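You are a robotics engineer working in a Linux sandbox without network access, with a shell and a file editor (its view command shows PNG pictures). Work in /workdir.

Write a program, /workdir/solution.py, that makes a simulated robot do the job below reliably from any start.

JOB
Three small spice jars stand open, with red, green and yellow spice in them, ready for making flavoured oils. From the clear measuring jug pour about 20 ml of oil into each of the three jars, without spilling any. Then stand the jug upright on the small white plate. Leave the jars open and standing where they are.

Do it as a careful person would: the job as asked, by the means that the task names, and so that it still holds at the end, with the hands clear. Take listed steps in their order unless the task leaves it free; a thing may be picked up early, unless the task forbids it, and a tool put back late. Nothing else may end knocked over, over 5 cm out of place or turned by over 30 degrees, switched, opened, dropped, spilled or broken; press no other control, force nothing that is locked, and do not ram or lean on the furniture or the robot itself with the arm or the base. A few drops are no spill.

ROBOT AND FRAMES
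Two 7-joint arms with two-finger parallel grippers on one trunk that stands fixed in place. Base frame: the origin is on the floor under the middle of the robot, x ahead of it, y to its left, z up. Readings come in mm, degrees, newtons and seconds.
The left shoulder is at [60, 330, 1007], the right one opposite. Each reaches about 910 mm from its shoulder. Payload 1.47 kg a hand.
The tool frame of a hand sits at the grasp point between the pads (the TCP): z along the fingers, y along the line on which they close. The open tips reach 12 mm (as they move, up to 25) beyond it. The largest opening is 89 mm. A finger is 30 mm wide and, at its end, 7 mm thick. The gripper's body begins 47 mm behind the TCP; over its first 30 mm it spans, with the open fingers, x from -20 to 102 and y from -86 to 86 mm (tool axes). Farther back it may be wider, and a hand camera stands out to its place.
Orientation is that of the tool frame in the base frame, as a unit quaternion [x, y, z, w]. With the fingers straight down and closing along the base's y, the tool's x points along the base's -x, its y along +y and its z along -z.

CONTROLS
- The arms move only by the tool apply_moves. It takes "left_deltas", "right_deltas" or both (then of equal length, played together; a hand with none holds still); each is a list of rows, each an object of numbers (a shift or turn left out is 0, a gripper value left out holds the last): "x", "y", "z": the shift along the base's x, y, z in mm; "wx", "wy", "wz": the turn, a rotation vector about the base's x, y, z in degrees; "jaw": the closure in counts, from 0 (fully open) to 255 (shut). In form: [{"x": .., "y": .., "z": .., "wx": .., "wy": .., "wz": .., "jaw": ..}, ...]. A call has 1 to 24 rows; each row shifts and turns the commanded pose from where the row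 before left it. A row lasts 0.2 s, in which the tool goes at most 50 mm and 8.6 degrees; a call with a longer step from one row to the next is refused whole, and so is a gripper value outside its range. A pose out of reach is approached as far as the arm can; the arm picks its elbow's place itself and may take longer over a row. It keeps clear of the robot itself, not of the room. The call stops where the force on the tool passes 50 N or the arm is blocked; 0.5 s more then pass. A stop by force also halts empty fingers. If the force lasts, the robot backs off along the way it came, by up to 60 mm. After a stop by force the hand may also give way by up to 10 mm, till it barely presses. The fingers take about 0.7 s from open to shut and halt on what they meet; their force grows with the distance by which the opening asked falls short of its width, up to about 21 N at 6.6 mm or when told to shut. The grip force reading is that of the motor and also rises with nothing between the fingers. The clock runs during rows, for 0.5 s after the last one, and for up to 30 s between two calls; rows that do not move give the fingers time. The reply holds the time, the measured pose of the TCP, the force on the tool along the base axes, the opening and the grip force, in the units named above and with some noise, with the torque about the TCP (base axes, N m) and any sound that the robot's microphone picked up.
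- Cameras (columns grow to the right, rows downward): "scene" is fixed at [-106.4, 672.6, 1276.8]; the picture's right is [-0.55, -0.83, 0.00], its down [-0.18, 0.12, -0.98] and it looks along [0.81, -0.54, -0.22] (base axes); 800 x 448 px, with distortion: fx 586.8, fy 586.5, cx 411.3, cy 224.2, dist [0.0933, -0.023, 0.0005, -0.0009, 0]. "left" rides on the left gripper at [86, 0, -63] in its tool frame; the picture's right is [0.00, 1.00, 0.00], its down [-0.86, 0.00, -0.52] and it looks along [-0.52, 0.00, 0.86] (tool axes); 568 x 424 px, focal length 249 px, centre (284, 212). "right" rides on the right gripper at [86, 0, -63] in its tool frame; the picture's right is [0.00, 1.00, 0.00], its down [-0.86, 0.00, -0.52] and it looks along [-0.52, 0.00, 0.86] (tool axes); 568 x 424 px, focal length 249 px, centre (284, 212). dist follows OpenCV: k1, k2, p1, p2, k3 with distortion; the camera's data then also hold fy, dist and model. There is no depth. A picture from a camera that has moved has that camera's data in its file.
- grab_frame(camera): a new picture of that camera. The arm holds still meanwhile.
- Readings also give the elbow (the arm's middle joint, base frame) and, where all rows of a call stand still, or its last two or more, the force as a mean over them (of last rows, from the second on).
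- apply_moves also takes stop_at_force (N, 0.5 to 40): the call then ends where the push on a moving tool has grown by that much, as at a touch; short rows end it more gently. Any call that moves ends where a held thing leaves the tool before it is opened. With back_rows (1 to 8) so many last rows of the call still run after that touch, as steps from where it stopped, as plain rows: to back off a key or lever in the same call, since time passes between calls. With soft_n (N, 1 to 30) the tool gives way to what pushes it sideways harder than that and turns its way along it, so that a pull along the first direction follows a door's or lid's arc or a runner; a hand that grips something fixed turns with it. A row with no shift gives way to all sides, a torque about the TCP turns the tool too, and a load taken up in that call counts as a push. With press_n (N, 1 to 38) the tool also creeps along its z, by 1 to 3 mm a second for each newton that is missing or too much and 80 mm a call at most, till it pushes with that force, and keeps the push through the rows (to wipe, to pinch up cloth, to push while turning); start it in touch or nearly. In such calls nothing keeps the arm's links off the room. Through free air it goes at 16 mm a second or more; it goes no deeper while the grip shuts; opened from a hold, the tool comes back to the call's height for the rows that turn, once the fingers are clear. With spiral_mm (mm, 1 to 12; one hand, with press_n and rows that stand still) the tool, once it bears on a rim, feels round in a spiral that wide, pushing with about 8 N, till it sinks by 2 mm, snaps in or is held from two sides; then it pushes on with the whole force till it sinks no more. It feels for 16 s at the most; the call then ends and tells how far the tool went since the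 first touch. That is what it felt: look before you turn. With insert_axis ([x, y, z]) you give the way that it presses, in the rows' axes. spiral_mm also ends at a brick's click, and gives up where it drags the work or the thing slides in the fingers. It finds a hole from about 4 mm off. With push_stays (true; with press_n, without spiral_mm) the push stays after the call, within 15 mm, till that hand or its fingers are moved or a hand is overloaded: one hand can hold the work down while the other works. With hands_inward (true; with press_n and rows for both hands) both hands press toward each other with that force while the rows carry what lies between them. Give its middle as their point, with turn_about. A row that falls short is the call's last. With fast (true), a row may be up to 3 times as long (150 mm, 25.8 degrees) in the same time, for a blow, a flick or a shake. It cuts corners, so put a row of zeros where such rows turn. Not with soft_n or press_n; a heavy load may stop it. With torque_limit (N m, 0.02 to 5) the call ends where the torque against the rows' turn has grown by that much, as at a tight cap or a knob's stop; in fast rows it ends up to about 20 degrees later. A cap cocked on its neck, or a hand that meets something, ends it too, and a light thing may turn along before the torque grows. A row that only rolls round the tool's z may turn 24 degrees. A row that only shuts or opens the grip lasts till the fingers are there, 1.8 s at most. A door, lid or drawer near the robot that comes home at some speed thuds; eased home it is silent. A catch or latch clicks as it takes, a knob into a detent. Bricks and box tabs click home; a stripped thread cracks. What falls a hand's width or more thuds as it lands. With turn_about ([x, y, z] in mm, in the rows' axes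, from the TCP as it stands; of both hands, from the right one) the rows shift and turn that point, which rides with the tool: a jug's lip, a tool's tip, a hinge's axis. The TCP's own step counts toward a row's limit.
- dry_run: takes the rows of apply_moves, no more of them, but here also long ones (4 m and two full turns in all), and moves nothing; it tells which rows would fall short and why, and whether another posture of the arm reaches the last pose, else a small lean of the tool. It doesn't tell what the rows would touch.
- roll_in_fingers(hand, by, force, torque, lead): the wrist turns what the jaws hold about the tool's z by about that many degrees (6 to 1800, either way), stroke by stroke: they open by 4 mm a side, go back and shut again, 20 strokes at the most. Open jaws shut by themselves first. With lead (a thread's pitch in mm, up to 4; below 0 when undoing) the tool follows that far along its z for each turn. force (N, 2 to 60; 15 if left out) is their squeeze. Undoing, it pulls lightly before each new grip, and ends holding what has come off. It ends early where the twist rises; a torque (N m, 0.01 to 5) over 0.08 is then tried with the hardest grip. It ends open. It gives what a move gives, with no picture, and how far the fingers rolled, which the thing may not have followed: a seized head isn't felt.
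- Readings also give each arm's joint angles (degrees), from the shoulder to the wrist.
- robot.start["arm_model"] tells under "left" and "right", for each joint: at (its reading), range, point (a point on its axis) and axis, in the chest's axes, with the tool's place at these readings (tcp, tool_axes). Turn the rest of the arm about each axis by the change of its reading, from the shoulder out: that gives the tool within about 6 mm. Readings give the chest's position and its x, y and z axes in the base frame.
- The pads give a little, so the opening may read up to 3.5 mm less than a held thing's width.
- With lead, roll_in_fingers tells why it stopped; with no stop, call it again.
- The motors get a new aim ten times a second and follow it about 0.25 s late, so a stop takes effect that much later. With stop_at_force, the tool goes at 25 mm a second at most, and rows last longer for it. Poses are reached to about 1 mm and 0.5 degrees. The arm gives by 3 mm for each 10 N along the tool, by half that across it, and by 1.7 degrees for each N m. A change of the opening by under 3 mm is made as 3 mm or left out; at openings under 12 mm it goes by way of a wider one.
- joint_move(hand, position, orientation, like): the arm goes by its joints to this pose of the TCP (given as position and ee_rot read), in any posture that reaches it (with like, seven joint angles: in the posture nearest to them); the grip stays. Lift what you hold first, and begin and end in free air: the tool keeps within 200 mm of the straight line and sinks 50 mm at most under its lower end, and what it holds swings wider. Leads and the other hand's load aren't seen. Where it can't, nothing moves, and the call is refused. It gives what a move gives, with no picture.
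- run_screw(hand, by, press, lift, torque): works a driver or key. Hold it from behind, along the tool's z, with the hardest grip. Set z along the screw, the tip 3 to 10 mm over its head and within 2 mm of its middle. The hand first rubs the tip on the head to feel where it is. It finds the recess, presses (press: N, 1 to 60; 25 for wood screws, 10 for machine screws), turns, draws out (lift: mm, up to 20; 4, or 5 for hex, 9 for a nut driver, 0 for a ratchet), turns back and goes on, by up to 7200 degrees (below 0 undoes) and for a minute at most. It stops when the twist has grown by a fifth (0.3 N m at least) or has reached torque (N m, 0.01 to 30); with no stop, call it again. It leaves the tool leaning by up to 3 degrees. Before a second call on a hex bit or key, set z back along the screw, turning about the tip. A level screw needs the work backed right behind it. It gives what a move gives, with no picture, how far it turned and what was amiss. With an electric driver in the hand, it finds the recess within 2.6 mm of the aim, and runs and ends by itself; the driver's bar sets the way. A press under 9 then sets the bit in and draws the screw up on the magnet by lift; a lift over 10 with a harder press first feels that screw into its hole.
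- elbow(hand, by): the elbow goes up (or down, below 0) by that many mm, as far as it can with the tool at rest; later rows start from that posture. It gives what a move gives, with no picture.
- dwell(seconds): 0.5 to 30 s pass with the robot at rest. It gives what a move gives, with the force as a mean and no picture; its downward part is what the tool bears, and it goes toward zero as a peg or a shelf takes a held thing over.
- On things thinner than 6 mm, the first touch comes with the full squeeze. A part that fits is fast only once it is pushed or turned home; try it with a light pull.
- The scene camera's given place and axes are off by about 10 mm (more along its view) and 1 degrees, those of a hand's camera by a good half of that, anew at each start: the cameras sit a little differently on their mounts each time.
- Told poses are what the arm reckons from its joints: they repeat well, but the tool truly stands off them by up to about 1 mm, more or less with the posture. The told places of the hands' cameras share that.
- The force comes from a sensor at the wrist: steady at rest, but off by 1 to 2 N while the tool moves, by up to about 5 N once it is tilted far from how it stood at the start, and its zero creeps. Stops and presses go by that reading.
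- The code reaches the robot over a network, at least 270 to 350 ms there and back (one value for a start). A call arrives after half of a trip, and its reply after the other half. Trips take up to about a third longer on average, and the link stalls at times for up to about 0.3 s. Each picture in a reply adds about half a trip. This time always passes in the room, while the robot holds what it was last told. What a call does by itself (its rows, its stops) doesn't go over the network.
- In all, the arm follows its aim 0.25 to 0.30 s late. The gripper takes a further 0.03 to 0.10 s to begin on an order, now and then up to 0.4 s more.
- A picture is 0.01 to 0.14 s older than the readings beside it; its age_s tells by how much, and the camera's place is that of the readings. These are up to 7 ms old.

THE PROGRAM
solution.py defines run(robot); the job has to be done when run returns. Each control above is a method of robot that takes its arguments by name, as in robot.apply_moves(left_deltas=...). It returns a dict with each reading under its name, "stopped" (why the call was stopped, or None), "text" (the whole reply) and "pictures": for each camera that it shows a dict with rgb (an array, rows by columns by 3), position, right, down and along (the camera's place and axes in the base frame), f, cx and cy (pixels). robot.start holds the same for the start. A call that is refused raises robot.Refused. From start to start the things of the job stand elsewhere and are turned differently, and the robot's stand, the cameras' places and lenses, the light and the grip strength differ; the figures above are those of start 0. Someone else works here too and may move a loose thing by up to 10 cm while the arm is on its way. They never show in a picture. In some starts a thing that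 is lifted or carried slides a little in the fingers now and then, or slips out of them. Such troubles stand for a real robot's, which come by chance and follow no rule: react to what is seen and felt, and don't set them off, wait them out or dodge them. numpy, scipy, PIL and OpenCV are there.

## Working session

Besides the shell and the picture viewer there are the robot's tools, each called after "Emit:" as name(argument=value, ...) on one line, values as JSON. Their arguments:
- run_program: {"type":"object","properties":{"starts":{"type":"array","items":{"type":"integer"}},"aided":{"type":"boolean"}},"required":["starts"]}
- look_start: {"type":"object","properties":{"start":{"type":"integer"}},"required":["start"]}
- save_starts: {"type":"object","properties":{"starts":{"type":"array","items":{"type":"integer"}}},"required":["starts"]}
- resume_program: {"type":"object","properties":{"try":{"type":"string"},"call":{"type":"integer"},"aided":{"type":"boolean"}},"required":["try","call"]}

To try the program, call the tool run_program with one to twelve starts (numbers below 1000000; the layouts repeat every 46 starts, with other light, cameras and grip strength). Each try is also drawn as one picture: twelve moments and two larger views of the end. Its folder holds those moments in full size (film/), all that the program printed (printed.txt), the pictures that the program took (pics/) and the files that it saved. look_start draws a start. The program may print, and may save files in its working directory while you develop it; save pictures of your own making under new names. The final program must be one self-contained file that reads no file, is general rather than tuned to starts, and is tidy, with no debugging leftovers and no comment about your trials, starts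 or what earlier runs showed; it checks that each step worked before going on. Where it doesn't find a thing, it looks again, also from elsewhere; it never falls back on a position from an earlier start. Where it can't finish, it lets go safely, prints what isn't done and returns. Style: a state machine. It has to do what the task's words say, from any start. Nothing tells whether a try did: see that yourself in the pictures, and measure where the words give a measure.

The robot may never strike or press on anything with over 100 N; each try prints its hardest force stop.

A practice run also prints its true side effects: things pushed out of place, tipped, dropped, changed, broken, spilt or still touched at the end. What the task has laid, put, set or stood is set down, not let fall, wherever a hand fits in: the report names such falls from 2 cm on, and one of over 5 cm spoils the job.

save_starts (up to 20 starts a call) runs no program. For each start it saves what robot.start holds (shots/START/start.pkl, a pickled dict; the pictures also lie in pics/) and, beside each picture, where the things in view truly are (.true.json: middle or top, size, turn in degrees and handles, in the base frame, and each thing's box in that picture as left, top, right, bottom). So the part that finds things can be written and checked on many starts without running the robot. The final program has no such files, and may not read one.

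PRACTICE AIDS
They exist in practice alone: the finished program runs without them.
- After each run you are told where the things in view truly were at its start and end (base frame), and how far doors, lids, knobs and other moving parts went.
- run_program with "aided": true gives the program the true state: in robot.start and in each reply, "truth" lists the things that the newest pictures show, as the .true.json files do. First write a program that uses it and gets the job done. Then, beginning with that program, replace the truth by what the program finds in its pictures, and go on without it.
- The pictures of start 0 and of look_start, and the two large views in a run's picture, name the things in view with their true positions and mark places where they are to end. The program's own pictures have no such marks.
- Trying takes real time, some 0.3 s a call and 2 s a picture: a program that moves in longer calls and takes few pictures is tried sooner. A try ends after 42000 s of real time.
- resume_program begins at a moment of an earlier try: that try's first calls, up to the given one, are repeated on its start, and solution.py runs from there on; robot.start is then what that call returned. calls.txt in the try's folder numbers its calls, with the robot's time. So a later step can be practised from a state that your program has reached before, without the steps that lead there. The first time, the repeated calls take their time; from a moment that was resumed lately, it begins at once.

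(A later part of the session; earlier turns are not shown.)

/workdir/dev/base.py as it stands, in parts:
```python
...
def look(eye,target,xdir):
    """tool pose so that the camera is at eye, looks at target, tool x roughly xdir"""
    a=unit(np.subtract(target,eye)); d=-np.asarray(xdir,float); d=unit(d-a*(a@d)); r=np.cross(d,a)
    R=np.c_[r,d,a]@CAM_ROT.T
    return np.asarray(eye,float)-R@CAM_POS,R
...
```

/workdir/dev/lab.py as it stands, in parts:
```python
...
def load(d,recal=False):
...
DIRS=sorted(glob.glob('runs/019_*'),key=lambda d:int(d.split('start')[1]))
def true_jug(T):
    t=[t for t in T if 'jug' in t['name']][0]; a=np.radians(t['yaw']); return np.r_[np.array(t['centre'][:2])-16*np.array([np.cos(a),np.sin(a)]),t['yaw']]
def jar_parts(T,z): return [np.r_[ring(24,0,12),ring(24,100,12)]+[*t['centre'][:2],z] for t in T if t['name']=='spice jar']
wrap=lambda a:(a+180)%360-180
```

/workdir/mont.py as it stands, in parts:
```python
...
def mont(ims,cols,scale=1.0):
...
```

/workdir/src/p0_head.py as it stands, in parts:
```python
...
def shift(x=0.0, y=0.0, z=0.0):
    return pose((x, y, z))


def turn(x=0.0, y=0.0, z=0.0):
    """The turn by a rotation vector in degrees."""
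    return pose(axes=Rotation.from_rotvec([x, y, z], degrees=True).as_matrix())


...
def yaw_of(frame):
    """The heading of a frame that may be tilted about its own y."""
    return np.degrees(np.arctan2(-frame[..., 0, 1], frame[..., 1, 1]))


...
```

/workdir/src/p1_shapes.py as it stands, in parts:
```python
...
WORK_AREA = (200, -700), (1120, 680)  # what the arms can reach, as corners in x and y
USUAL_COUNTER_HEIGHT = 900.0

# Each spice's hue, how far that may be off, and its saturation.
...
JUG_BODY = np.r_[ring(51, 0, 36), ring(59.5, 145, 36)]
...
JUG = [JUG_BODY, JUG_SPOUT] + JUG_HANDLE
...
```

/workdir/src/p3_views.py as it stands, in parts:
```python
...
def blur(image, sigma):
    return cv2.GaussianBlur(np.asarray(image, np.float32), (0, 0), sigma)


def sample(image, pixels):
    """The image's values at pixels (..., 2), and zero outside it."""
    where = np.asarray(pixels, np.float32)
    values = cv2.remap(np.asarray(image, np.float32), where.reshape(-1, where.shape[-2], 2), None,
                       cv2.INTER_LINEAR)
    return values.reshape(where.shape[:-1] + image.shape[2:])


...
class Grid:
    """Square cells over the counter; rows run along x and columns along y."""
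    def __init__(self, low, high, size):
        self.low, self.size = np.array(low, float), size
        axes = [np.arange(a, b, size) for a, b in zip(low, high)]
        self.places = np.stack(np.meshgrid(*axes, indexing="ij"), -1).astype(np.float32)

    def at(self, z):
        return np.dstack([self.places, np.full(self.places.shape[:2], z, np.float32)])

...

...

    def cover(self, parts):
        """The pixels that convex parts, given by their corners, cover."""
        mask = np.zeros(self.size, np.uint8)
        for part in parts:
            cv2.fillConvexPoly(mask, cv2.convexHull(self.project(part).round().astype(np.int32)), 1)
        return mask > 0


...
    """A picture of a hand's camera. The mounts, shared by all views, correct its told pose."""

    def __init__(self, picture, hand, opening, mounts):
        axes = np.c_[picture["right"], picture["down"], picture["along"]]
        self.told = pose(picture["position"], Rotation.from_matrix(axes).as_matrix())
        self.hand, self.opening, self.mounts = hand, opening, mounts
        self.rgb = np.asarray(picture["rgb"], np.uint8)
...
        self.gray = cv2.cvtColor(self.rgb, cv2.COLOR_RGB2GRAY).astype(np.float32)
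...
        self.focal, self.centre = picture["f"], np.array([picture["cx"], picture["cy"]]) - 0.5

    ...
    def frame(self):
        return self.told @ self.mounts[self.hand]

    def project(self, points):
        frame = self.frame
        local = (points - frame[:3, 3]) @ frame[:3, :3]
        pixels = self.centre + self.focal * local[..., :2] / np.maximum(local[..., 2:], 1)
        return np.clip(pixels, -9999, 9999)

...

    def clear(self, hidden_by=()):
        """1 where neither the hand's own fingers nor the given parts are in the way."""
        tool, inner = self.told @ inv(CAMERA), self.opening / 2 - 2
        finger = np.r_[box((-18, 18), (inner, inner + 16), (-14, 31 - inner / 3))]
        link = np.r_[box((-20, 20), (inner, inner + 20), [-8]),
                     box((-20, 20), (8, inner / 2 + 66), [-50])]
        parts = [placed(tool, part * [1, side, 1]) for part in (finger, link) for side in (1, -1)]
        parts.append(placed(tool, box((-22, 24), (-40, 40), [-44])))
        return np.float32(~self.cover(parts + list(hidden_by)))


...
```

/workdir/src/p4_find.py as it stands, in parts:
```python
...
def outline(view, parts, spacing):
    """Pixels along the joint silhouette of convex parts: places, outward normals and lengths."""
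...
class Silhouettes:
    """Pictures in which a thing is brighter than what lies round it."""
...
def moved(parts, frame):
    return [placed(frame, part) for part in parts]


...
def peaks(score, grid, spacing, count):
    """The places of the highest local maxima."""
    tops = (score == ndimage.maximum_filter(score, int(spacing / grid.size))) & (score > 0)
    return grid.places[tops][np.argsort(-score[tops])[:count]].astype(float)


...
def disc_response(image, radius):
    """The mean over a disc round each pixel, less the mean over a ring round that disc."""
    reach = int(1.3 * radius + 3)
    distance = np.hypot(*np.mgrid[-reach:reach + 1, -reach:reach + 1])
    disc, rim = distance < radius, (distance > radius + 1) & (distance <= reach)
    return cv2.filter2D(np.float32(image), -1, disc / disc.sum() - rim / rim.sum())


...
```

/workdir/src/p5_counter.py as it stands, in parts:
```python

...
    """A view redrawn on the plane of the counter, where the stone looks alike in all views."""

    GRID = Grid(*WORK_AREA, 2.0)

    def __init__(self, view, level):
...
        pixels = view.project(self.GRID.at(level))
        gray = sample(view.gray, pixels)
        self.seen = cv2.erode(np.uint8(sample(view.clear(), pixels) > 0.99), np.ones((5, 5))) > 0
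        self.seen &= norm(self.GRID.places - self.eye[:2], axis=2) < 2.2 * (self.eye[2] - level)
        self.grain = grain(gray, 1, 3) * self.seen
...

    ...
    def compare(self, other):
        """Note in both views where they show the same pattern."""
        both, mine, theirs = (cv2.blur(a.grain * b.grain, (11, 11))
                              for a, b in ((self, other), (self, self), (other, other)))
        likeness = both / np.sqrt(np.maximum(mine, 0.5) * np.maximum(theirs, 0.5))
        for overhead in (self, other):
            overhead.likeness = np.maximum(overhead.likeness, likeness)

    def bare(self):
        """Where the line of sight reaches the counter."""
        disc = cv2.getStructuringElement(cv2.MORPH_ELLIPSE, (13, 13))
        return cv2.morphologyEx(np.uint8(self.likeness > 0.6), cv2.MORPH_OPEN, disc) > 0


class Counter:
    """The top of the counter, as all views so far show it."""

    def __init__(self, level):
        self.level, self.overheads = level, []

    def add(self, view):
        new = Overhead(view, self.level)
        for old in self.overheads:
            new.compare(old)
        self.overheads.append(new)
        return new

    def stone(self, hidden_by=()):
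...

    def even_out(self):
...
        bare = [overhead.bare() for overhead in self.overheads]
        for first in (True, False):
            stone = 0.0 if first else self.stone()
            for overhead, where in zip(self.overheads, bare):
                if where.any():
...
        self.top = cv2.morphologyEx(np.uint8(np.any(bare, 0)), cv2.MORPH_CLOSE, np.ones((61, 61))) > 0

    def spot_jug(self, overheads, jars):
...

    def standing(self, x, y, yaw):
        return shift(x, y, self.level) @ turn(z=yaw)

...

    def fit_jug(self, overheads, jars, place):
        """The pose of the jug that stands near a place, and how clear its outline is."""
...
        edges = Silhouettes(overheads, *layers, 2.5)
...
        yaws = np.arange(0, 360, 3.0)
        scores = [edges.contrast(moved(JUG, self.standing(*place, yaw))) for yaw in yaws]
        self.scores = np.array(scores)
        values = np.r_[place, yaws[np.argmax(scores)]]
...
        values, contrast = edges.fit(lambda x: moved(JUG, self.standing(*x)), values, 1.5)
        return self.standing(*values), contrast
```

View /workdir/v/a.png

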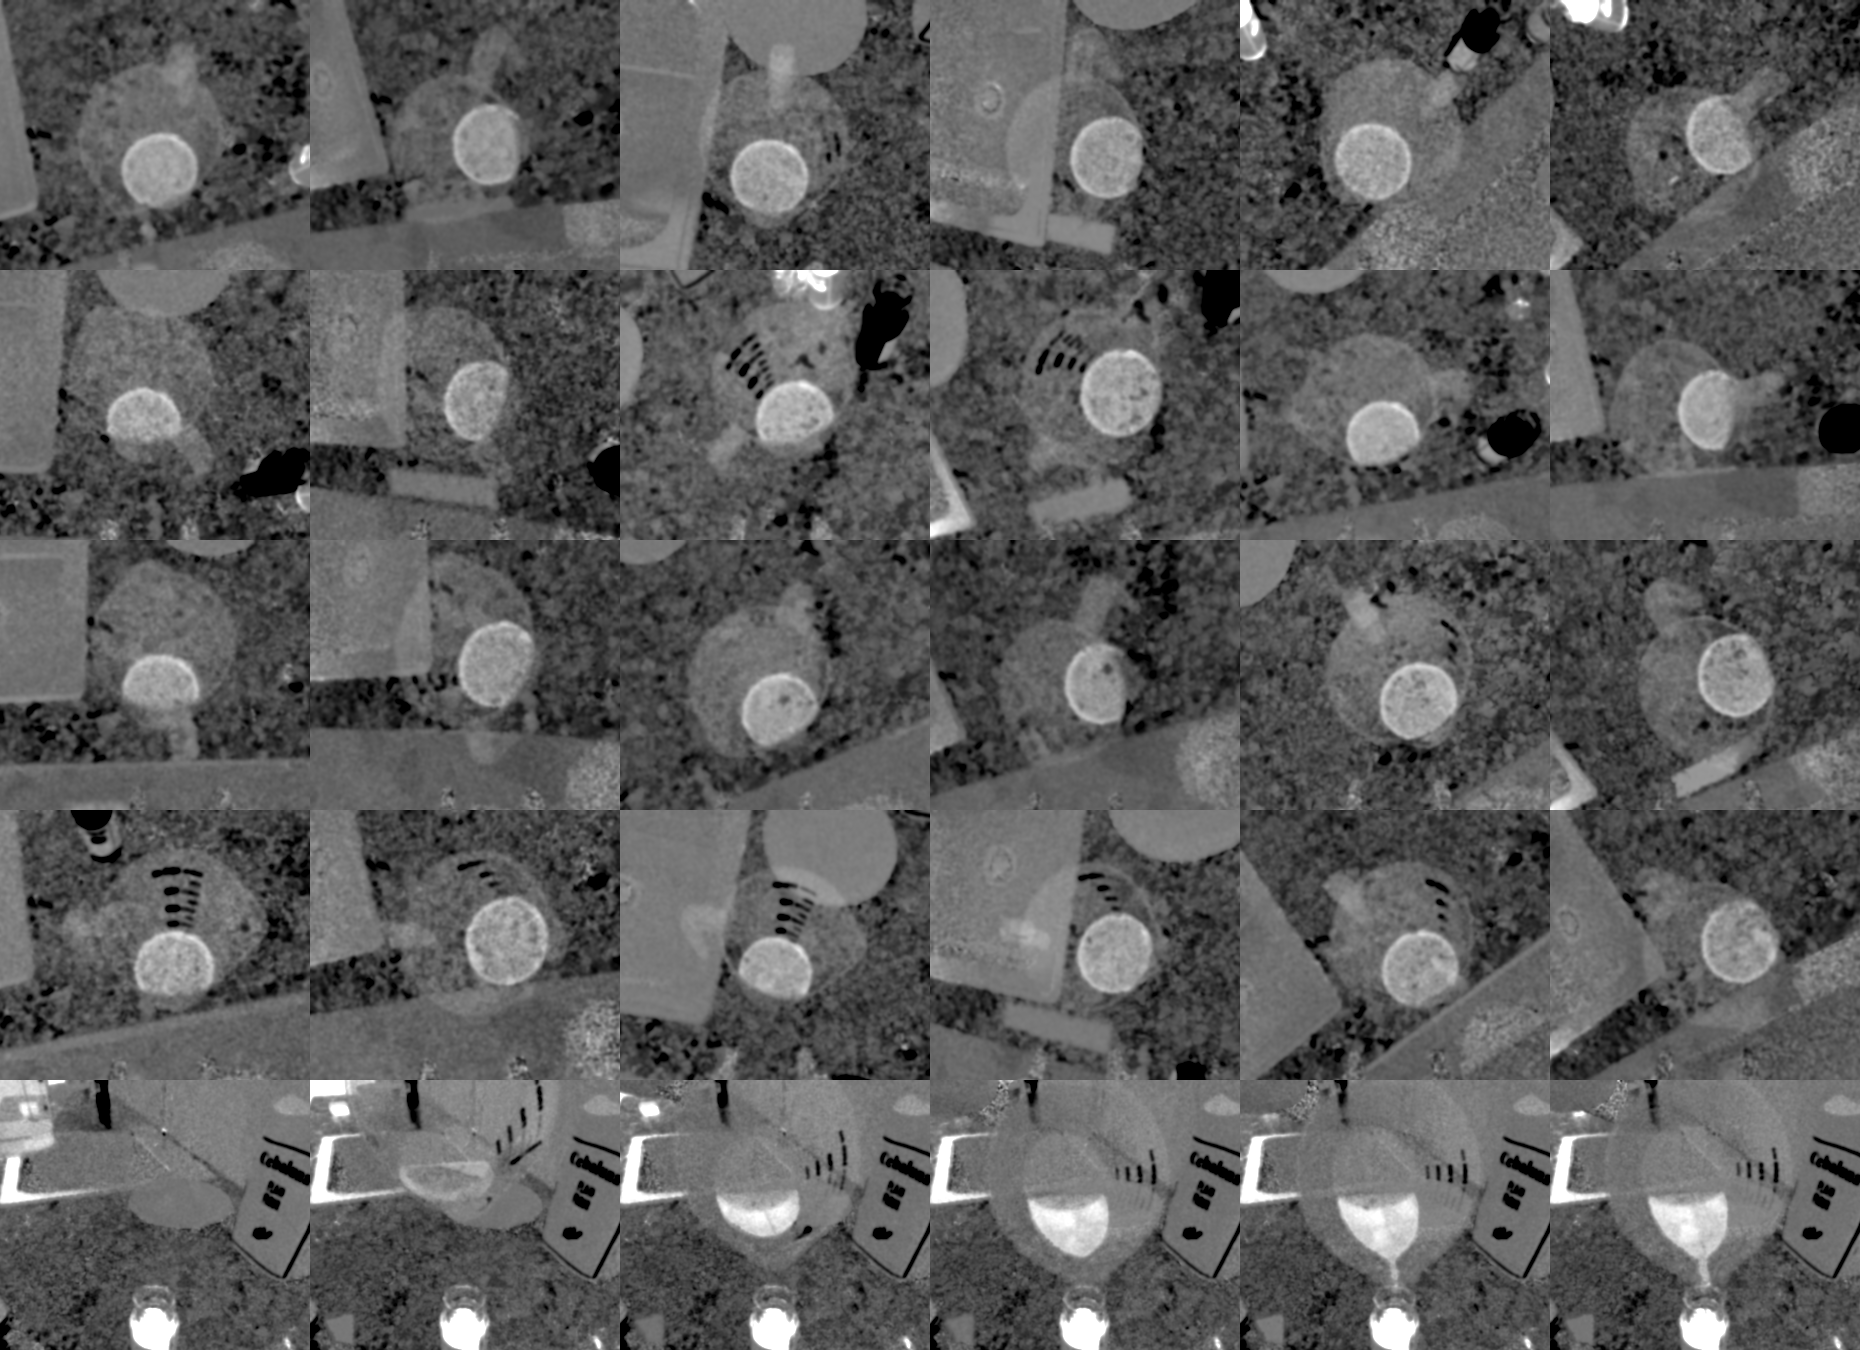

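```bash
cd /workdir
python - <<'E'
s=open('src/p3_views.py').read()
s=s.replace('''        self.focal, self.centre''','''        # Oil is greenish and so, faintly, is the jug, while the stone's pattern nearly cancels.
        self.tint = np.log(blur(self.rgb, 0.8) + 5) @ np.float32([-0.6, 1, -0.4])
        self.focal, self.centre''')
open('src/p3_views.py','w').write(s)
s=open('src/p5_counter.py').read()
s=s.replace('''        self.gray = np.log(blur(gray, 1) + 5)
        self.likeness = np.zeros_like(self.gray)''','''        self.look = np.dstack([np.log(blur(gray, 1) + 5), blur(sample(view.tint, pixels), 1)])
        self.likeness = np.zeros_like(gray)''')
s=s[:s.index('    def stone(')]+'''    def stone(self, hidden_by=()):
        """Brightness and tint of the counter with nothing in the way; plain where never seen."""
        shown = [o.seen & ~o.cover(hidden_by) for o in self.overheads]
        stack = np.stack([np.where(where[..., None], o.look, np.float32(np.inf))
                          for o, where in zip(self.overheads, shown)], -1)
        stack.sort()
        count = np.sum(shown, 0)[..., None, None]
        return np.where(count > 0, np.take_along_axis(stack, (count - 1) // 2, -1), 0)[..., 0]

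    def even_out(self):
        """Bring all views to the same brightness and tint."""
        bare = [overhead.bare() for overhead in self.overheads]
        for first in (True, False):
            stone = 0.0 if first else self.stone()
            for overhead, where in zip(self.overheads, bare):
                if where.any():
                    overhead.look -= np.median((overhead.look - stone)[where], axis=0)
        self.top = cv2.morphologyEx(np.uint8(np.any(bare, 0)), cv2.MORPH_CLOSE, np.ones((61, 61))) > 0

    def spot_jug(self, overheads, jars):
        """The places at which these views show a round pool of oil."""
        grid, total, count = Grid(*WORK_AREA, 3.0), 0.0, 0.3
        for overhead in overheads:
            tint = blur(overhead.look[..., 1], 1.5)
            oil = np.interp(tint, [0.015, 0.045, 0.09, 0.13], [0, 1, 1, -1])
            oil *= blur(overhead.look[..., 0], 2) > -0.4
            shown, pixels = overhead.seen & ~overhead.cover(jars), overhead.project(grid.at(self.level + 14))
            total, count = total + sample(oil * shown, pixels), count + sample(shown, pixels)
        self.score = disc_response(total / count, 49 / grid.size)
        self.dbg = total / count
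        return peaks(self.score, grid, 80, 3)

    def standing(self, x, y, yaw):
        return shift(x, y, self.level) @ turn(z=yaw)

    def haze(self, overheads, jars, jug_parts):
        """How much lighter and greener than the stone these views are, and where that tells."""
        stone, images = self.stone(jars + jug_parts), []
        for overhead in overheads:
            lighter, greener = (overhead.look - stone).transpose(2, 0, 1)
            on_stone = self.top & (stone[..., 0] < 0.5) & (overhead.look[..., 0] < 0.8)
            images.append(np.clip(lighter / 0.3, -0.3, 1) * on_stone * WL + np.clip(greener / 0.03, -0.3, 1))
        return images, [overhead.seen & ~overhead.cover(jars) for overhead in overheads]

    def fit_jug(self, overheads, jars, place):
        """The pose of the jug that stands near a place, and how clear its outline is."""
        layers = self.haze(overheads, jars, moved([JUG_BODY * [1.12, 1.12, 1]], self.standing(*place, 0)))
        edges = Silhouettes(overheads, *layers, 2.5)
        place = edges.fit(lambda xy: moved([JUG_BODY], self.standing(*xy, 0)), place, 2.5)[0]
        yaws = np.arange(0, 360, 3.0)
        scores = [edges.contrast(moved(JUG, self.standing(*place, yaw))) for yaw in yaws]
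        self.scores = np.array(scores)
        values = np.r_[place, yaws[np.argmax(scores)]]
        around = moved([part * [1.04, 1.1, 1] for part in JUG], self.standing(*values))
        edges = Silhouettes(overheads, *self.haze(overheads, jars, around), 1.5)
        self.edges = edges
        values, contrast = edges.fit(lambda x: moved(JUG, self.standing(*x)), values, 1.5)
        return self.standing(*values), contrast

'''
s=s.replace('    cover = View.cover\n\n','').replace('class Overhead:','class Overhead(Sight):')
s=s.replace("self.view, self.level, self.eye = view, level, view.frame[:3, 3]","self.level, self.eye, self.size = level, view.frame[:3, 3], self.GRID.places.shape[:2]")
open('src/p5_counter.py','w').write(s)
s=open('src/p3_views.py').read()
a=s.index('    def cover('); b=s.index('    def clear(')
cov=s[a:b].replace('self.gray.shape','self.size'); s=s[:a]+s[b:]
s=s.replace('class View:','class Sight:\n    """A picture of some size into which points can be projected."""\n\n'+cov+'\nclass View(Sight):')
s=s.replace("        self.gray = cv2","        self.size = self.rgb.shape[:2]\n        self.gray = cv2")
open('src/p3_views.py','w').write(s)
E
cat > t12.py <<'E'
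exec(open('dev/lab.py').read())
out=[];o2=[]; WL=float(sys.argv[1])
for d in DIRS:
    S,J,z,T=load(d); t0=time.time(); tj=true_jug(T); jars=jar_parts(T,z); G=Grid(*WORK_AREA,3.)
    C=Counter(z); O=[C.add(v) for v in S]; C.even_out(); P=C.spot_jug(O,jars); t1=time.time()
    sc=sample(C.score,G.pixels(P)); out+=[np.uint8(np.clip(100+C.dbg*150,0,255))[::-1,::-1]]
    O=[C.add(v) for v in J]; C.even_out(); Q=C.spot_jug(O,jars); F,c=C.fit_jug(O,jars,Q[0]); s=C.scores-np.median(C.scores); k=s.argmax(); sec=np.roll(s,-k)[6:-5].max()
    print(d[14:],(P[0]-tj[:2]).round(),sc.round(2),(Q[0]-tj[:2]).round(),(F[:2,3]-tj[:2]).round(1),round(wrap(yaw_of(F)-tj[2]),1),round(c,3),round(s.max(),4),round(sec/s.max(),2),round(t1-t0,1),round(time.time()-t1,1))
    for o,l in C.edges.layers[:3]:
        im=cv2.cvtColor(np.uint8(np.clip(60+l[...,0]*130,0,255)),8)
        for p,n,w in zip(*outline(o,moved(JUG,C.standing(*tj)),6)):
            if w>0: cv2.circle(im,tuple(p.round().astype(int)),0,(0,0,255))
        o2.append(cv2.getRectSubPix(im,(200,200),tuple(o.project(np.r_[tj[:2],z+120]))))
cv2.imwrite('v/a.png',mont(out,6,.6)); cv2.imwrite('v/b.png',mont(o2,9,1))
E
python t12.py 0.7;python t12.py 0.0;python t12.py 0.7 >/dev/null
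```

```text
1 [2. 1.] [0.53 0.38 0.29] [ 2. -2.] [ 1.2 -1.1] 0.2 0.383 0.1381 0.3 0.8 1.1
5 [ 4. -0.] [0.55 0.42 0.36] [ 1. -0.] [-0.  -0.6] 0.7 0.392 0.1804 0.3 0.7 1.1
8 [1. 1.] [0.53 0.35 0.26] [1. 1.] [1.6 0.8] -1.4 0.382 0.1656 0.57 0.7 0.8
11 [ 2. -0.] [0.63 0.34 0.34] [ 2. -0.] [ 0.8 -1.2] -1.1 0.326 0.1639 0.36 0.7 1.0
13 [5. 6.] [0.55 0.35 0.33] [ 5. -0.] [-0.9  0.4] -0.0 0.367 0.1671 0.46 0.7 0.8
16 [ 3. -3.] [0.53 0.3  0.27] [3. 0.] [ 0.4 -0.9] -0.3 0.359 0.1667 0.45 0.6 1.0
23 [3. 3.] [0.58 0.42 0.22] [ 3. -3.] [ 0.2 -0.5] -1.4 0.319 0.118 0.61 0.6 0.9
28 [6. 1.] [0.53 0.42 0.37] [3. 1.] [1.7 0.4] -0.6 0.363 0.167 0.27 0.6 0.9
31 [ 3. -2.] [0.51 0.36 0.34] [ 3. -2.] [ 2.6 -1.3] 0.8 0.37 0.1419 0.22 0.6 1.0
32 [2. 3.] [0.56 0.37 0.36] [2. 0.] [-0.2  0.8] 1.7 0.399 0.1344 0.45 0.6 1.0
44 [5. 1.] [0.62 0.36 0.3 ] [2. 1.] [0.3 0.3] 1.1 0.348 0.1315 0.28 0.6 1.0
45 [-0.  2.] [0.61 0.3  0.25] [ 3. -1.] [ 1.4 -1.2] 1.1 0.375 0.1577 0.31 0.6 0.9
1 [2. 1.] [0.53 0.38 0.29] [ 2. -2.] [ 1.  -0.7] 0.0 0.25 0.0964 0.35 0.7 1.1
5 [ 4. -0.] [0.55 0.42 0.36] [ 1. -0.] [ 0.  -0.5] 0.4 0.271 0.1163 0.29 0.6 0.9
8 [1. 1.] [0.53 0.35 0.26] [1. 1.] [1.4 0.9] -1.2 0.273 0.1085 0.67 0.6 0.8
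11 [ 2. -0.] [0.63 0.34 0.34] [ 2. -0.] [ 1.2 -0.5] -0.6 0.233 0.1114 0.32 0.6 0.9
13 [5. 6.] [0.55 0.35 0.33] [ 5. -0.] [-0.9  0.5] -0.1 0.23 0.0969 0.5 0.6 0.8
16 [ 3. -3.] [0.53 0.3  0.27] [3. 0.] [-0.  -0.4] 0.1 0.224 0.0969 0.48 0.6 0.9
23 [3. 3.] [0.58 0.42 0.22] [ 3. -3.] [0.4 0. ] -0.8 0.222 0.0794 0.62 0.6 0.9
28 [6. 1.] [0.53 0.42 0.37] [3. 1.] [1.6 0.2] -0.3 0.255 0.1175 0.3 0.6 0.9
31 [ 3. -2.] [0.51 0.36 0.34] [ 3. -2.] [ 2.4 -1. ] 0.3 0.261 0.0982 0.21 0.6 0.9
32 [2. 3.] [0.56 0.37 0.36] [2. 0.] [-0.5  0.4] 1.0 0.246 0.0869 0.41 0.6 1.0
44 [5. 1.] [0.62 0.36 0.3 ] [2. 1.] [0.3 0.3] 0.8 0.229 0.0805 0.32 0.6 0.9
45 [-0.  2.] [0.61 0.3  0.25] [ 3. -1.] [ 1.2 -1. ] 1.0 0.257 0.0986 0.26 0.6 0.9
```

View /workdir/v/b.png

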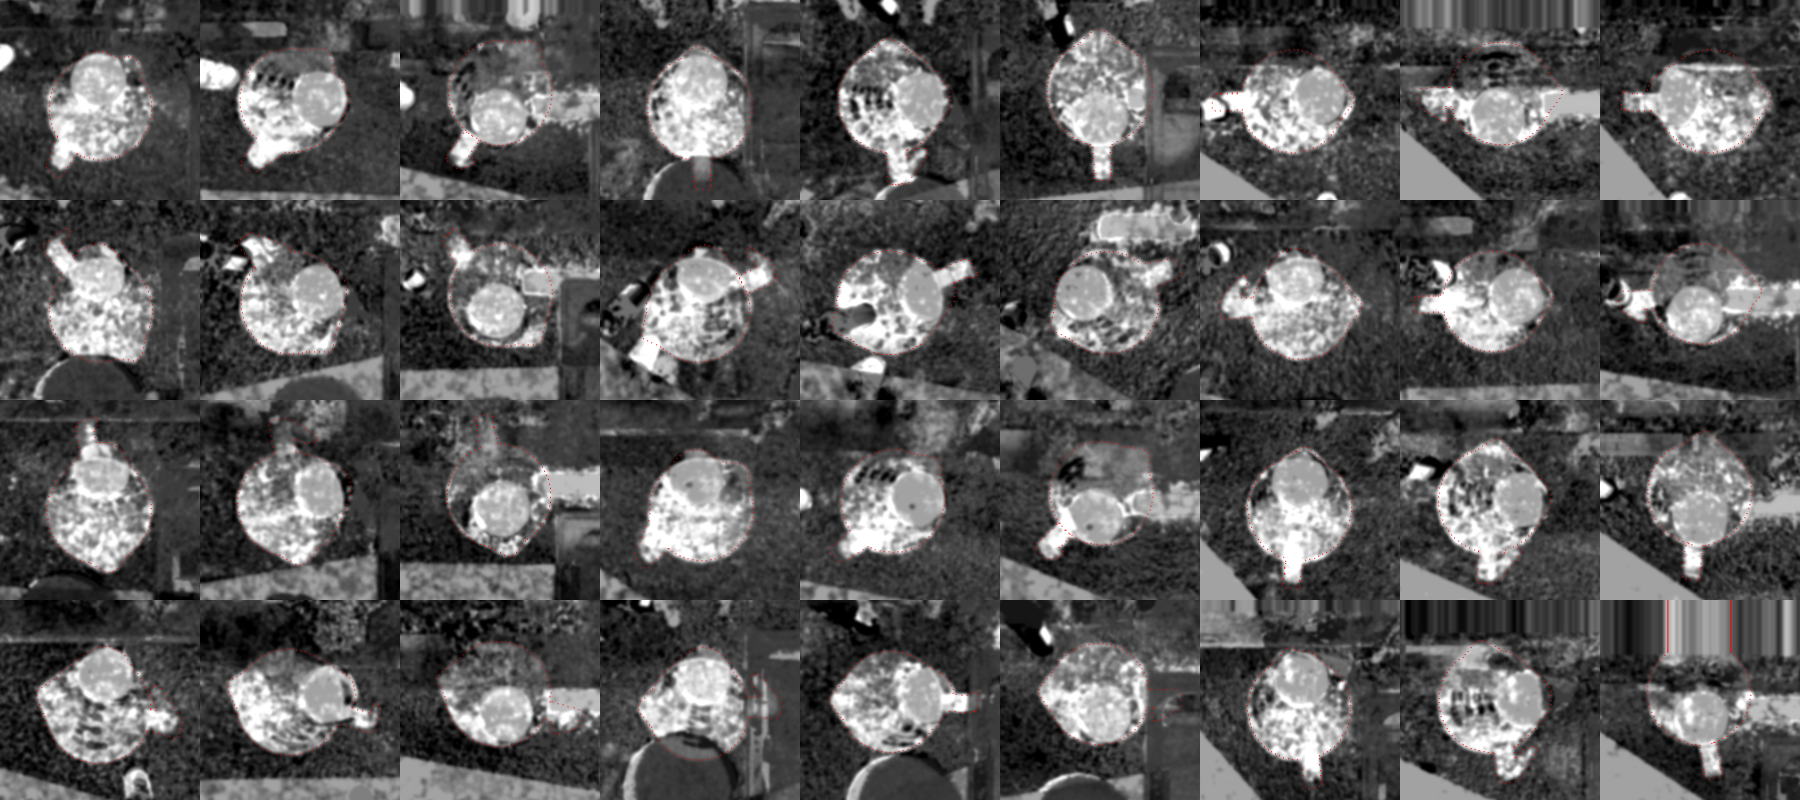

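```bash
cd /workdir
python - <<'E'
s=open('src/p5_counter.py').read()
s=s.replace('''        self.look = np.dstack([np.log(blur(gray, 1) + 5), blur(sample(view.tint, pixels), 1)])
''','''        self.tint = blur(sample(view.tint, pixels), 1)
''')
s=s[:s.index('class Counter:')]+'''class Counter:
    """The top of the counter, as all views so far show it."""

    def __init__(self, views, level):
        self.level, self.overheads = level, []
        self.add(views)
        labels = ndimage.label(np.any([overhead.bare() for overhead in self.overheads], 0))[0]
        self.free = labels == 1 + np.bincount(labels.ravel())[1:].argmax()
        xs, ys = Overhead.GRID.places[:, 0, 0], Overhead.GRID.places[0, :, 1]
        self.front, self.back = xs[self.free.sum(1) > 150][0], xs[self.free.sum(1) > 15][-1]
        self.right, self.left = ys[self.free.sum(0) > 90][[0, -1]]

    def add(self, views):
        """Take these views into the map, and give them as they look from above."""
        for view in views:
            new = Overhead(view, self.level)
            for old in self.overheads:
                new.compare(old)
            self.overheads.append(new)
        added = self.overheads[-len(views):]
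        for overhead in added:
            bare = overhead.bare()
            overhead.tint -= np.median(overhead.tint[bare if bare.any() else overhead.seen])
        return added

    def on_top(self, places, margin=0.0):
        """Which places lie between the counter's edges, the wall and the sink."""
        x, y = np.moveaxis(places, -1, 0)
        return np.min([x - self.front, self.back - x, y - self.right, self.left - y], 0) > margin

    def standing(self, x, y, yaw):
        return shift(x, y, self.level) @ turn(z=yaw)

    def heights(self, grid, known):
        """How high things may stand in each cell, but for the known ones (place, radius).

        Space is free where a line of sight passes through it to the bare counter.
        """
        bare = [np.float32(cv2.dilate(np.uint8(o.bare()), np.ones((5, 5)))) for o in self.overheads]
        standing = self.on_top(grid.places, 15)
        for place, radius in known:
            standing &= norm(grid.places - place, axis=2) > radius
        heights, allowed = np.zeros(standing.shape), standing.copy()
        for height in range(10, TALLEST_THING, 10):
            points = grid.at(self.level + height)
            solid = allowed & (np.max([sample(mask, overhead.project(points))
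                                       for overhead, mask in zip(self.overheads, bare)], 0) < 0.5)
            standing = ndimage.binary_opening(standing & solid, np.ones((2, 2)))
            heights[ndimage.binary_dilation(standing, iterations=3, mask=solid)] = height + 10
        x, y = grid.places.transpose(2, 0, 1)
        heights[(y > self.left + 120) & (x > self.back - 300)] = TAP_HEIGHT
        return heights

    def spot_jug(self, overheads, jars):
        """The place at which these views show a round pool of oil in something clear, or None."""
        grid = Grid(*WORK_AREA, 3.0)
        on_top = self.on_top(Overhead.GRID.places)

        def at_height(height, image_of):
            total, count = 0.0, 0.3
            for overhead in overheads:
                shown = on_top & overhead.seen & ~overhead.cover(jars)
                pixels = overhead.project(grid.at(self.level + height))
                total = total + sample(image_of(overhead) * shown, pixels)
                count = count + sample(shown, pixels)
            return total / count

        oil = at_height(14, lambda o: np.interp(blur(o.tint, 1.5), OIL_TINTS, [0, 1, 1, -1]))
        clear = blur(at_height(110, lambda o: o.likeness), 8)
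        self.score = disc_response(oil, 49 / grid.size) * np.minimum(clear / 0.6, 1)
        self.score *= self.on_top(grid.places, 25)
        return peaks(self.score, grid, 80, 3)

    def haze(self, overheads, jars, jug_parts, width):
        """How much greener these views are than the stone is with nothing in the way."""
        shown = [o.seen & ~o.cover(jars + jug_parts) for o in self.overheads]
        stack = np.dstack([np.where(where, o.tint, np.float32(np.inf))
                           for o, where in zip(self.overheads, shown)])
        stack.sort()
        count = np.sum(shown, 0)[..., None]
        stone = np.where(count > 0, np.take_along_axis(stack, (count - 1) // 2, 2), 0)[..., 0]
        return Silhouettes(overheads, [np.clip((o.tint - stone) / 0.03, -0.3, 1) for o in overheads],
                           [o.seen & ~o.cover(jars) for o in overheads], width)

    def fit_jug(self, overheads, jars, place):
        """The pose of the jug that stands near a place, or None if it or its handle is unclear."""
        edges = self.haze(overheads, jars, [JUG_BODY * [1.12, 1.12, 1] + [*place, self.level]], 2.5)
        place = edges.fit(lambda xy: moved([JUG_BODY], self.standing(*xy, 0)), place, 2.5)[0]
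        yaws = np.arange(0, 360, 3.0)
        scores = np.array([edges.contrast(moved(JUG, self.standing(*place, yaw))) for yaw in yaws])
        values = np.r_[place, yaws[scores.argmax()]]
        scores = np.roll(scores - np.median(scores), -scores.argmax())
        around = moved([part * [1.04, 1.1, 1] for part in JUG], self.standing(*values))
        values, contrast = self.haze(overheads, jars, around, 1.5).fit(
            lambda x: moved(JUG, self.standing(*x)), values, 1.5)
        sure = contrast > 0.13 and scores[7:-6].max() < 0.85 * scores[0]
        return self.standing(*values) if sure else None

'''
open('src/p5_counter.py','w').write(s)
s=open('src/p1_shapes.py').read()
s=s.replace('USUAL_COUNTER_HEIGHT = 900.0\n','USUAL_COUNTER_HEIGHT, TALLEST_THING, TAP_HEIGHT = 900.0, 290, 380\n')
s+='OIL_TINTS = 0.015, 0.045, 0.09, 0.13  # oil lies between the middle two\n\n'
s=s.replace('120])\n\nOIL','120])\nOIL')
open('src/p1_shapes.py','w').write(s)
E
cat > t12.py <<'E'
exec(open('dev/lab.py').read())
out=[]
for d in DIRS:
    S,J,z,T=load(d); t0=time.time(); tj=true_jug(T); jars=jar_parts(T,z); G=Grid(*WORK_AREA,3.)
    C=Counter(S,z); P=C.spot_jug(C.overheads,jars); sc=sample(C.score,G.pixels(P))
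    H=C.heights(Grid(*WORK_AREA,10.),[(tj[:2],85)]+[(np.array(t['centre'][:2]),{'spice jar':45,'side plate':115}[t['name']]) for t in T if t['name'] in('spice jar','side plate')]); t1=time.time()
    O=C.add(J); Q=C.spot_jug(O[:1],jars); s1=sample(C.score,G.pixels(Q)); F=C.fit_jug(O,jars,Q[0])
    print(d[14:],C.front,C.back,C.right,C.left,(P[0]-tj[:2]).round(),sc.round(2),s1.round(2),(Q[0]-tj[:2]).round(),(F[:2,3]-tj[:2]).round(1),round(wrap(yaw_of(F)-tj[2]),1),round(t1-t0,1),round(time.time()-t1,1))
    im=cv2.resize(cv2.applyColorMap(np.uint8(np.minimum(H/300*255,255)),cv2.COLORMAP_TURBO),None,fx=3,fy=3,interpolation=0)
    for t in T:
        if 'size' in t: cv2.circle(im,tuple(((np.array(t['centre'][1::-1])-[-705,195])*.3).astype(int)),int(min(t['size'][:2])*.15),(255,255,255))
    out.append(im[::-1,::-1])
cv2.imwrite('v/a.png',mont(out,4,1))
E
python t12.py
```

```text
1 316.0 980.0 -560.0 538.0 [2. 1.] [0.53 0.18 0.15] [0.63 0.08 0.01] [ 8. -2.] [ 1.  -0.7] 0.0 0.7 0.7
5 316.0 958.0 -512.0 538.0 [ 4. -0.] [0.55 0.21 0.18] [0.63 0.07 0.05] [ 4. -0.] [ 0.  -0.4] 0.3 0.8 0.7
8 314.0 958.0 -558.0 566.0 [1. 1.] [0.53 0.24 0.22] [0.59 0.06 0.05] [ 1. -5.] [1.5 0.8] -1.3 0.7 0.5
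11 362.0 1006.0 -514.0 528.0 [ 2. -0.] [0.63 0.19 0.18] [0.54 0.01 0.01] [11. -0.] [ 1.1 -0.5] -0.6 0.7 0.6
13 408.0 1060.0 -556.0 504.0 [5. 6.] [0.55 0.18 0.18] [0.57 0.07 0.03] [11. -0.] [-0.9  0.5] -0.1 0.7 0.4
16 318.0 956.0 -512.0 528.0 [ 3. -3.] [0.53 0.27 0.23] [0.63 0.03 0.01] [12.  0.] [-0.1 -0.5] 0.1 0.6 0.5
23 366.0 1008.0 -550.0 486.0 [3. 3.] [0.58 0.23 0.15] [0.54 0.02 0.01] [12. -3.] [ 0.5 -0.1] -0.8 0.6 0.5
28 404.0 1076.0 -562.0 484.0 [6. 1.] [0.53 0.17 0.11] [0.56 0.04 0.03] [12.  1.] [1.6 0.3] -0.4 0.6 0.5
31 366.0 1038.0 -608.0 468.0 [ 3. -2.] [0.52 0.17 0.12] [0.61 0.15 0.01] [ 9. -2.] [ 2.4 -1. ] 0.3 0.6 0.6
32 414.0 1050.0 -560.0 518.0 [2. 3.] [0.57 0.16 0.15] [0.59 0.04 0.04] [8. 0.] [-0.4  0.4] 1.0 0.7 0.6
44 366.0 1006.0 -512.0 532.0 [8. 1.] [0.54 0.18 0.16] [0.62 0.14 0.06] [11. -2.] [0.3 0.4] 0.9 0.6 0.6
45 266.0 942.0 -700.0 412.0 [-0.  2.] [0.62 0.14 0.12] [0.51 0.07 0.02] [ 6. -1.] [ 1.2 -1. ] 0.9 0.8 0.7
```

View /workdir/v/a.png

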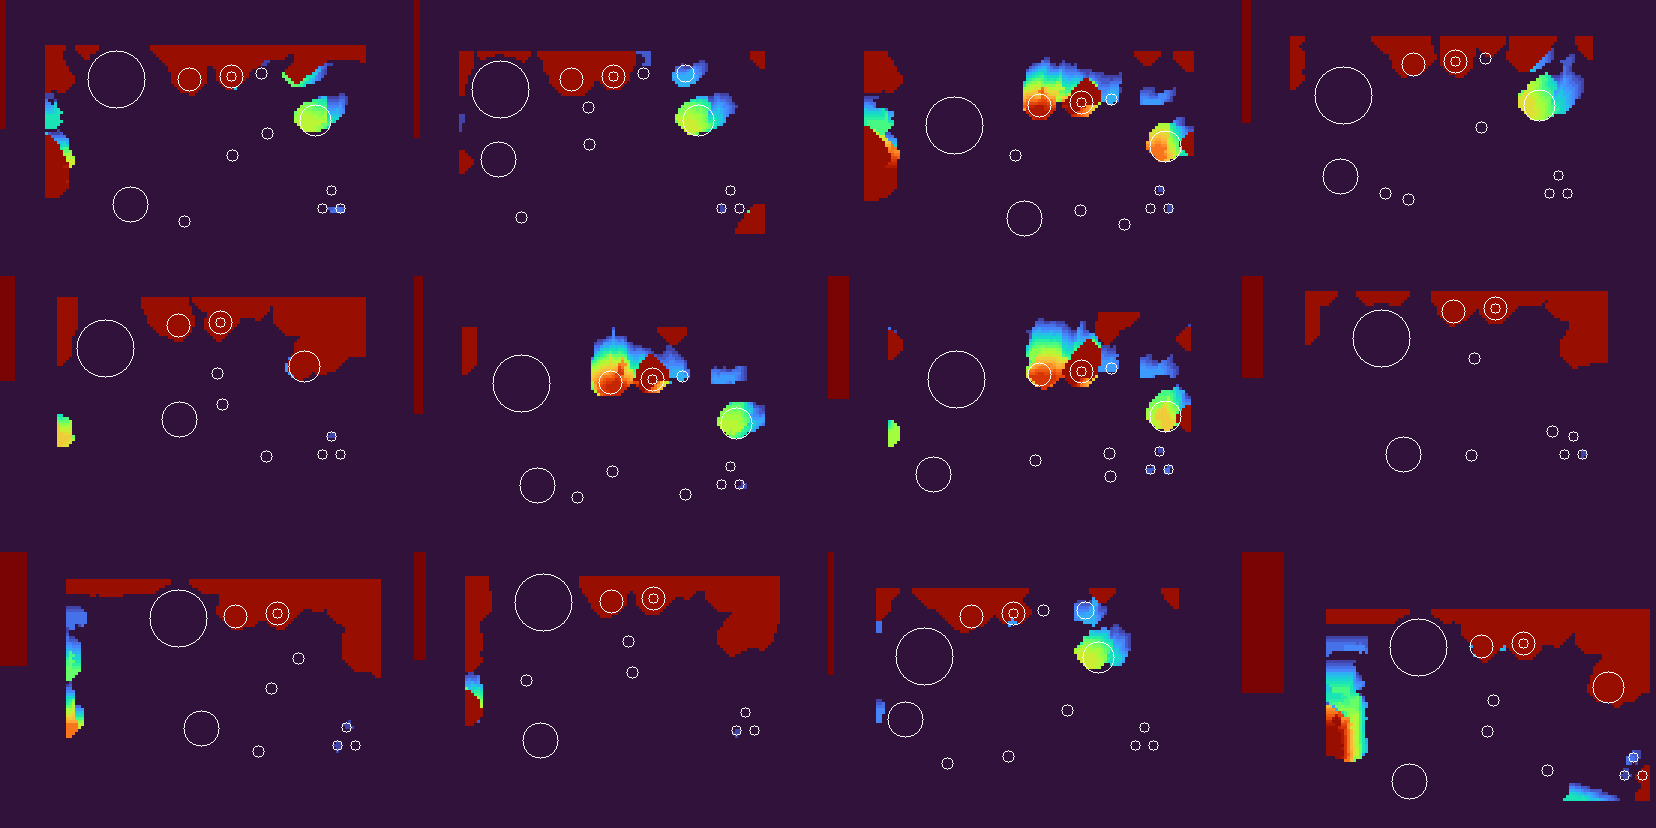

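```bash
cd /workdir; python - <<'E'
s=open('src/p5_counter.py').read()
s=s.replace('''        labels = ndimage.label(np.any([overhead.bare() for overhead in self.overheads], 0))[0]
''','''        stone = np.any([o.bare() & (blur(o.tint, 3) < 0.008) for o in self.overheads], 0)
        labels = ndimage.label(ndimage.binary_opening(stone, iterations=4))[0]
''')
s=s.replace("self.likeness > 0.6","self.likeness > 0.7").replace("(13, 13)","(11, 11)")
s=s.replace("[np.float32(cv2.dilate(np.uint8(o.bare()), np.ones((5, 5)))) for o in self.overheads]","[np.float32(overhead.bare()) for overhead in self.overheads]")
s=s.replace("self.on_top(grid.places, 15)","self.on_top(grid.places, 35)")
open('src/p5_counter.py','w').write(s)
E
python t12.py | cut -c1-70
```

```text
1 322.0 944.0 -550.0 430.0 [2. 1.] [0.53 0.18 0.15] [0.63 0.08 0.01] [
5 324.0 946.0 -496.0 476.0 [ 4. -0.] [0.57 0.19 0.18] [0.64 0.05 0.02]
8 326.0 948.0 -546.0 432.0 [1. 1.] [0.55 0.24 0.23] [0.6  0.06 0.06] [
11 370.0 1000.0 -504.0 480.0 [ 2. -3.] [0.63 0.19 0.17] [0.54 0.01 0.0
13 416.0 1046.0 -552.0 428.0 [5. 6.] [0.56 0.18 0.17] [0.58 0.06 0.03]
16 320.0 948.0 -502.0 478.0 [ 3. -3.] [0.54 0.25 0.24] [0.63 0.03 0.01
23 374.0 998.0 -548.0 428.0 [ 3. -0.] [0.58 0.23 0.16] [0.54 0.02 0.  
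28 420.0 1048.0 -552.0 430.0 [6. 1.] [0.53 0.17 0.11] [0.56 0.04 0.04]
31 374.0 998.0 -596.0 380.0 [ 3. -2.] [0.52 0.17 0.11] [0.62 0.15 0.01
32 420.0 1042.0 -552.0 432.0 [2. 3.] [0.57 0.15 0.15] [0.6  0.05 0.04]
44 368.0 996.0 -506.0 476.0 [8. 1.] [0.53 0.18 0.16] [0.62 0.14 0.05] 
45 274.0 898.0 -700.0 234.0 [-0.  2.] [0.64 0.12 0.1 ] [0.53 0.08 0.  
```

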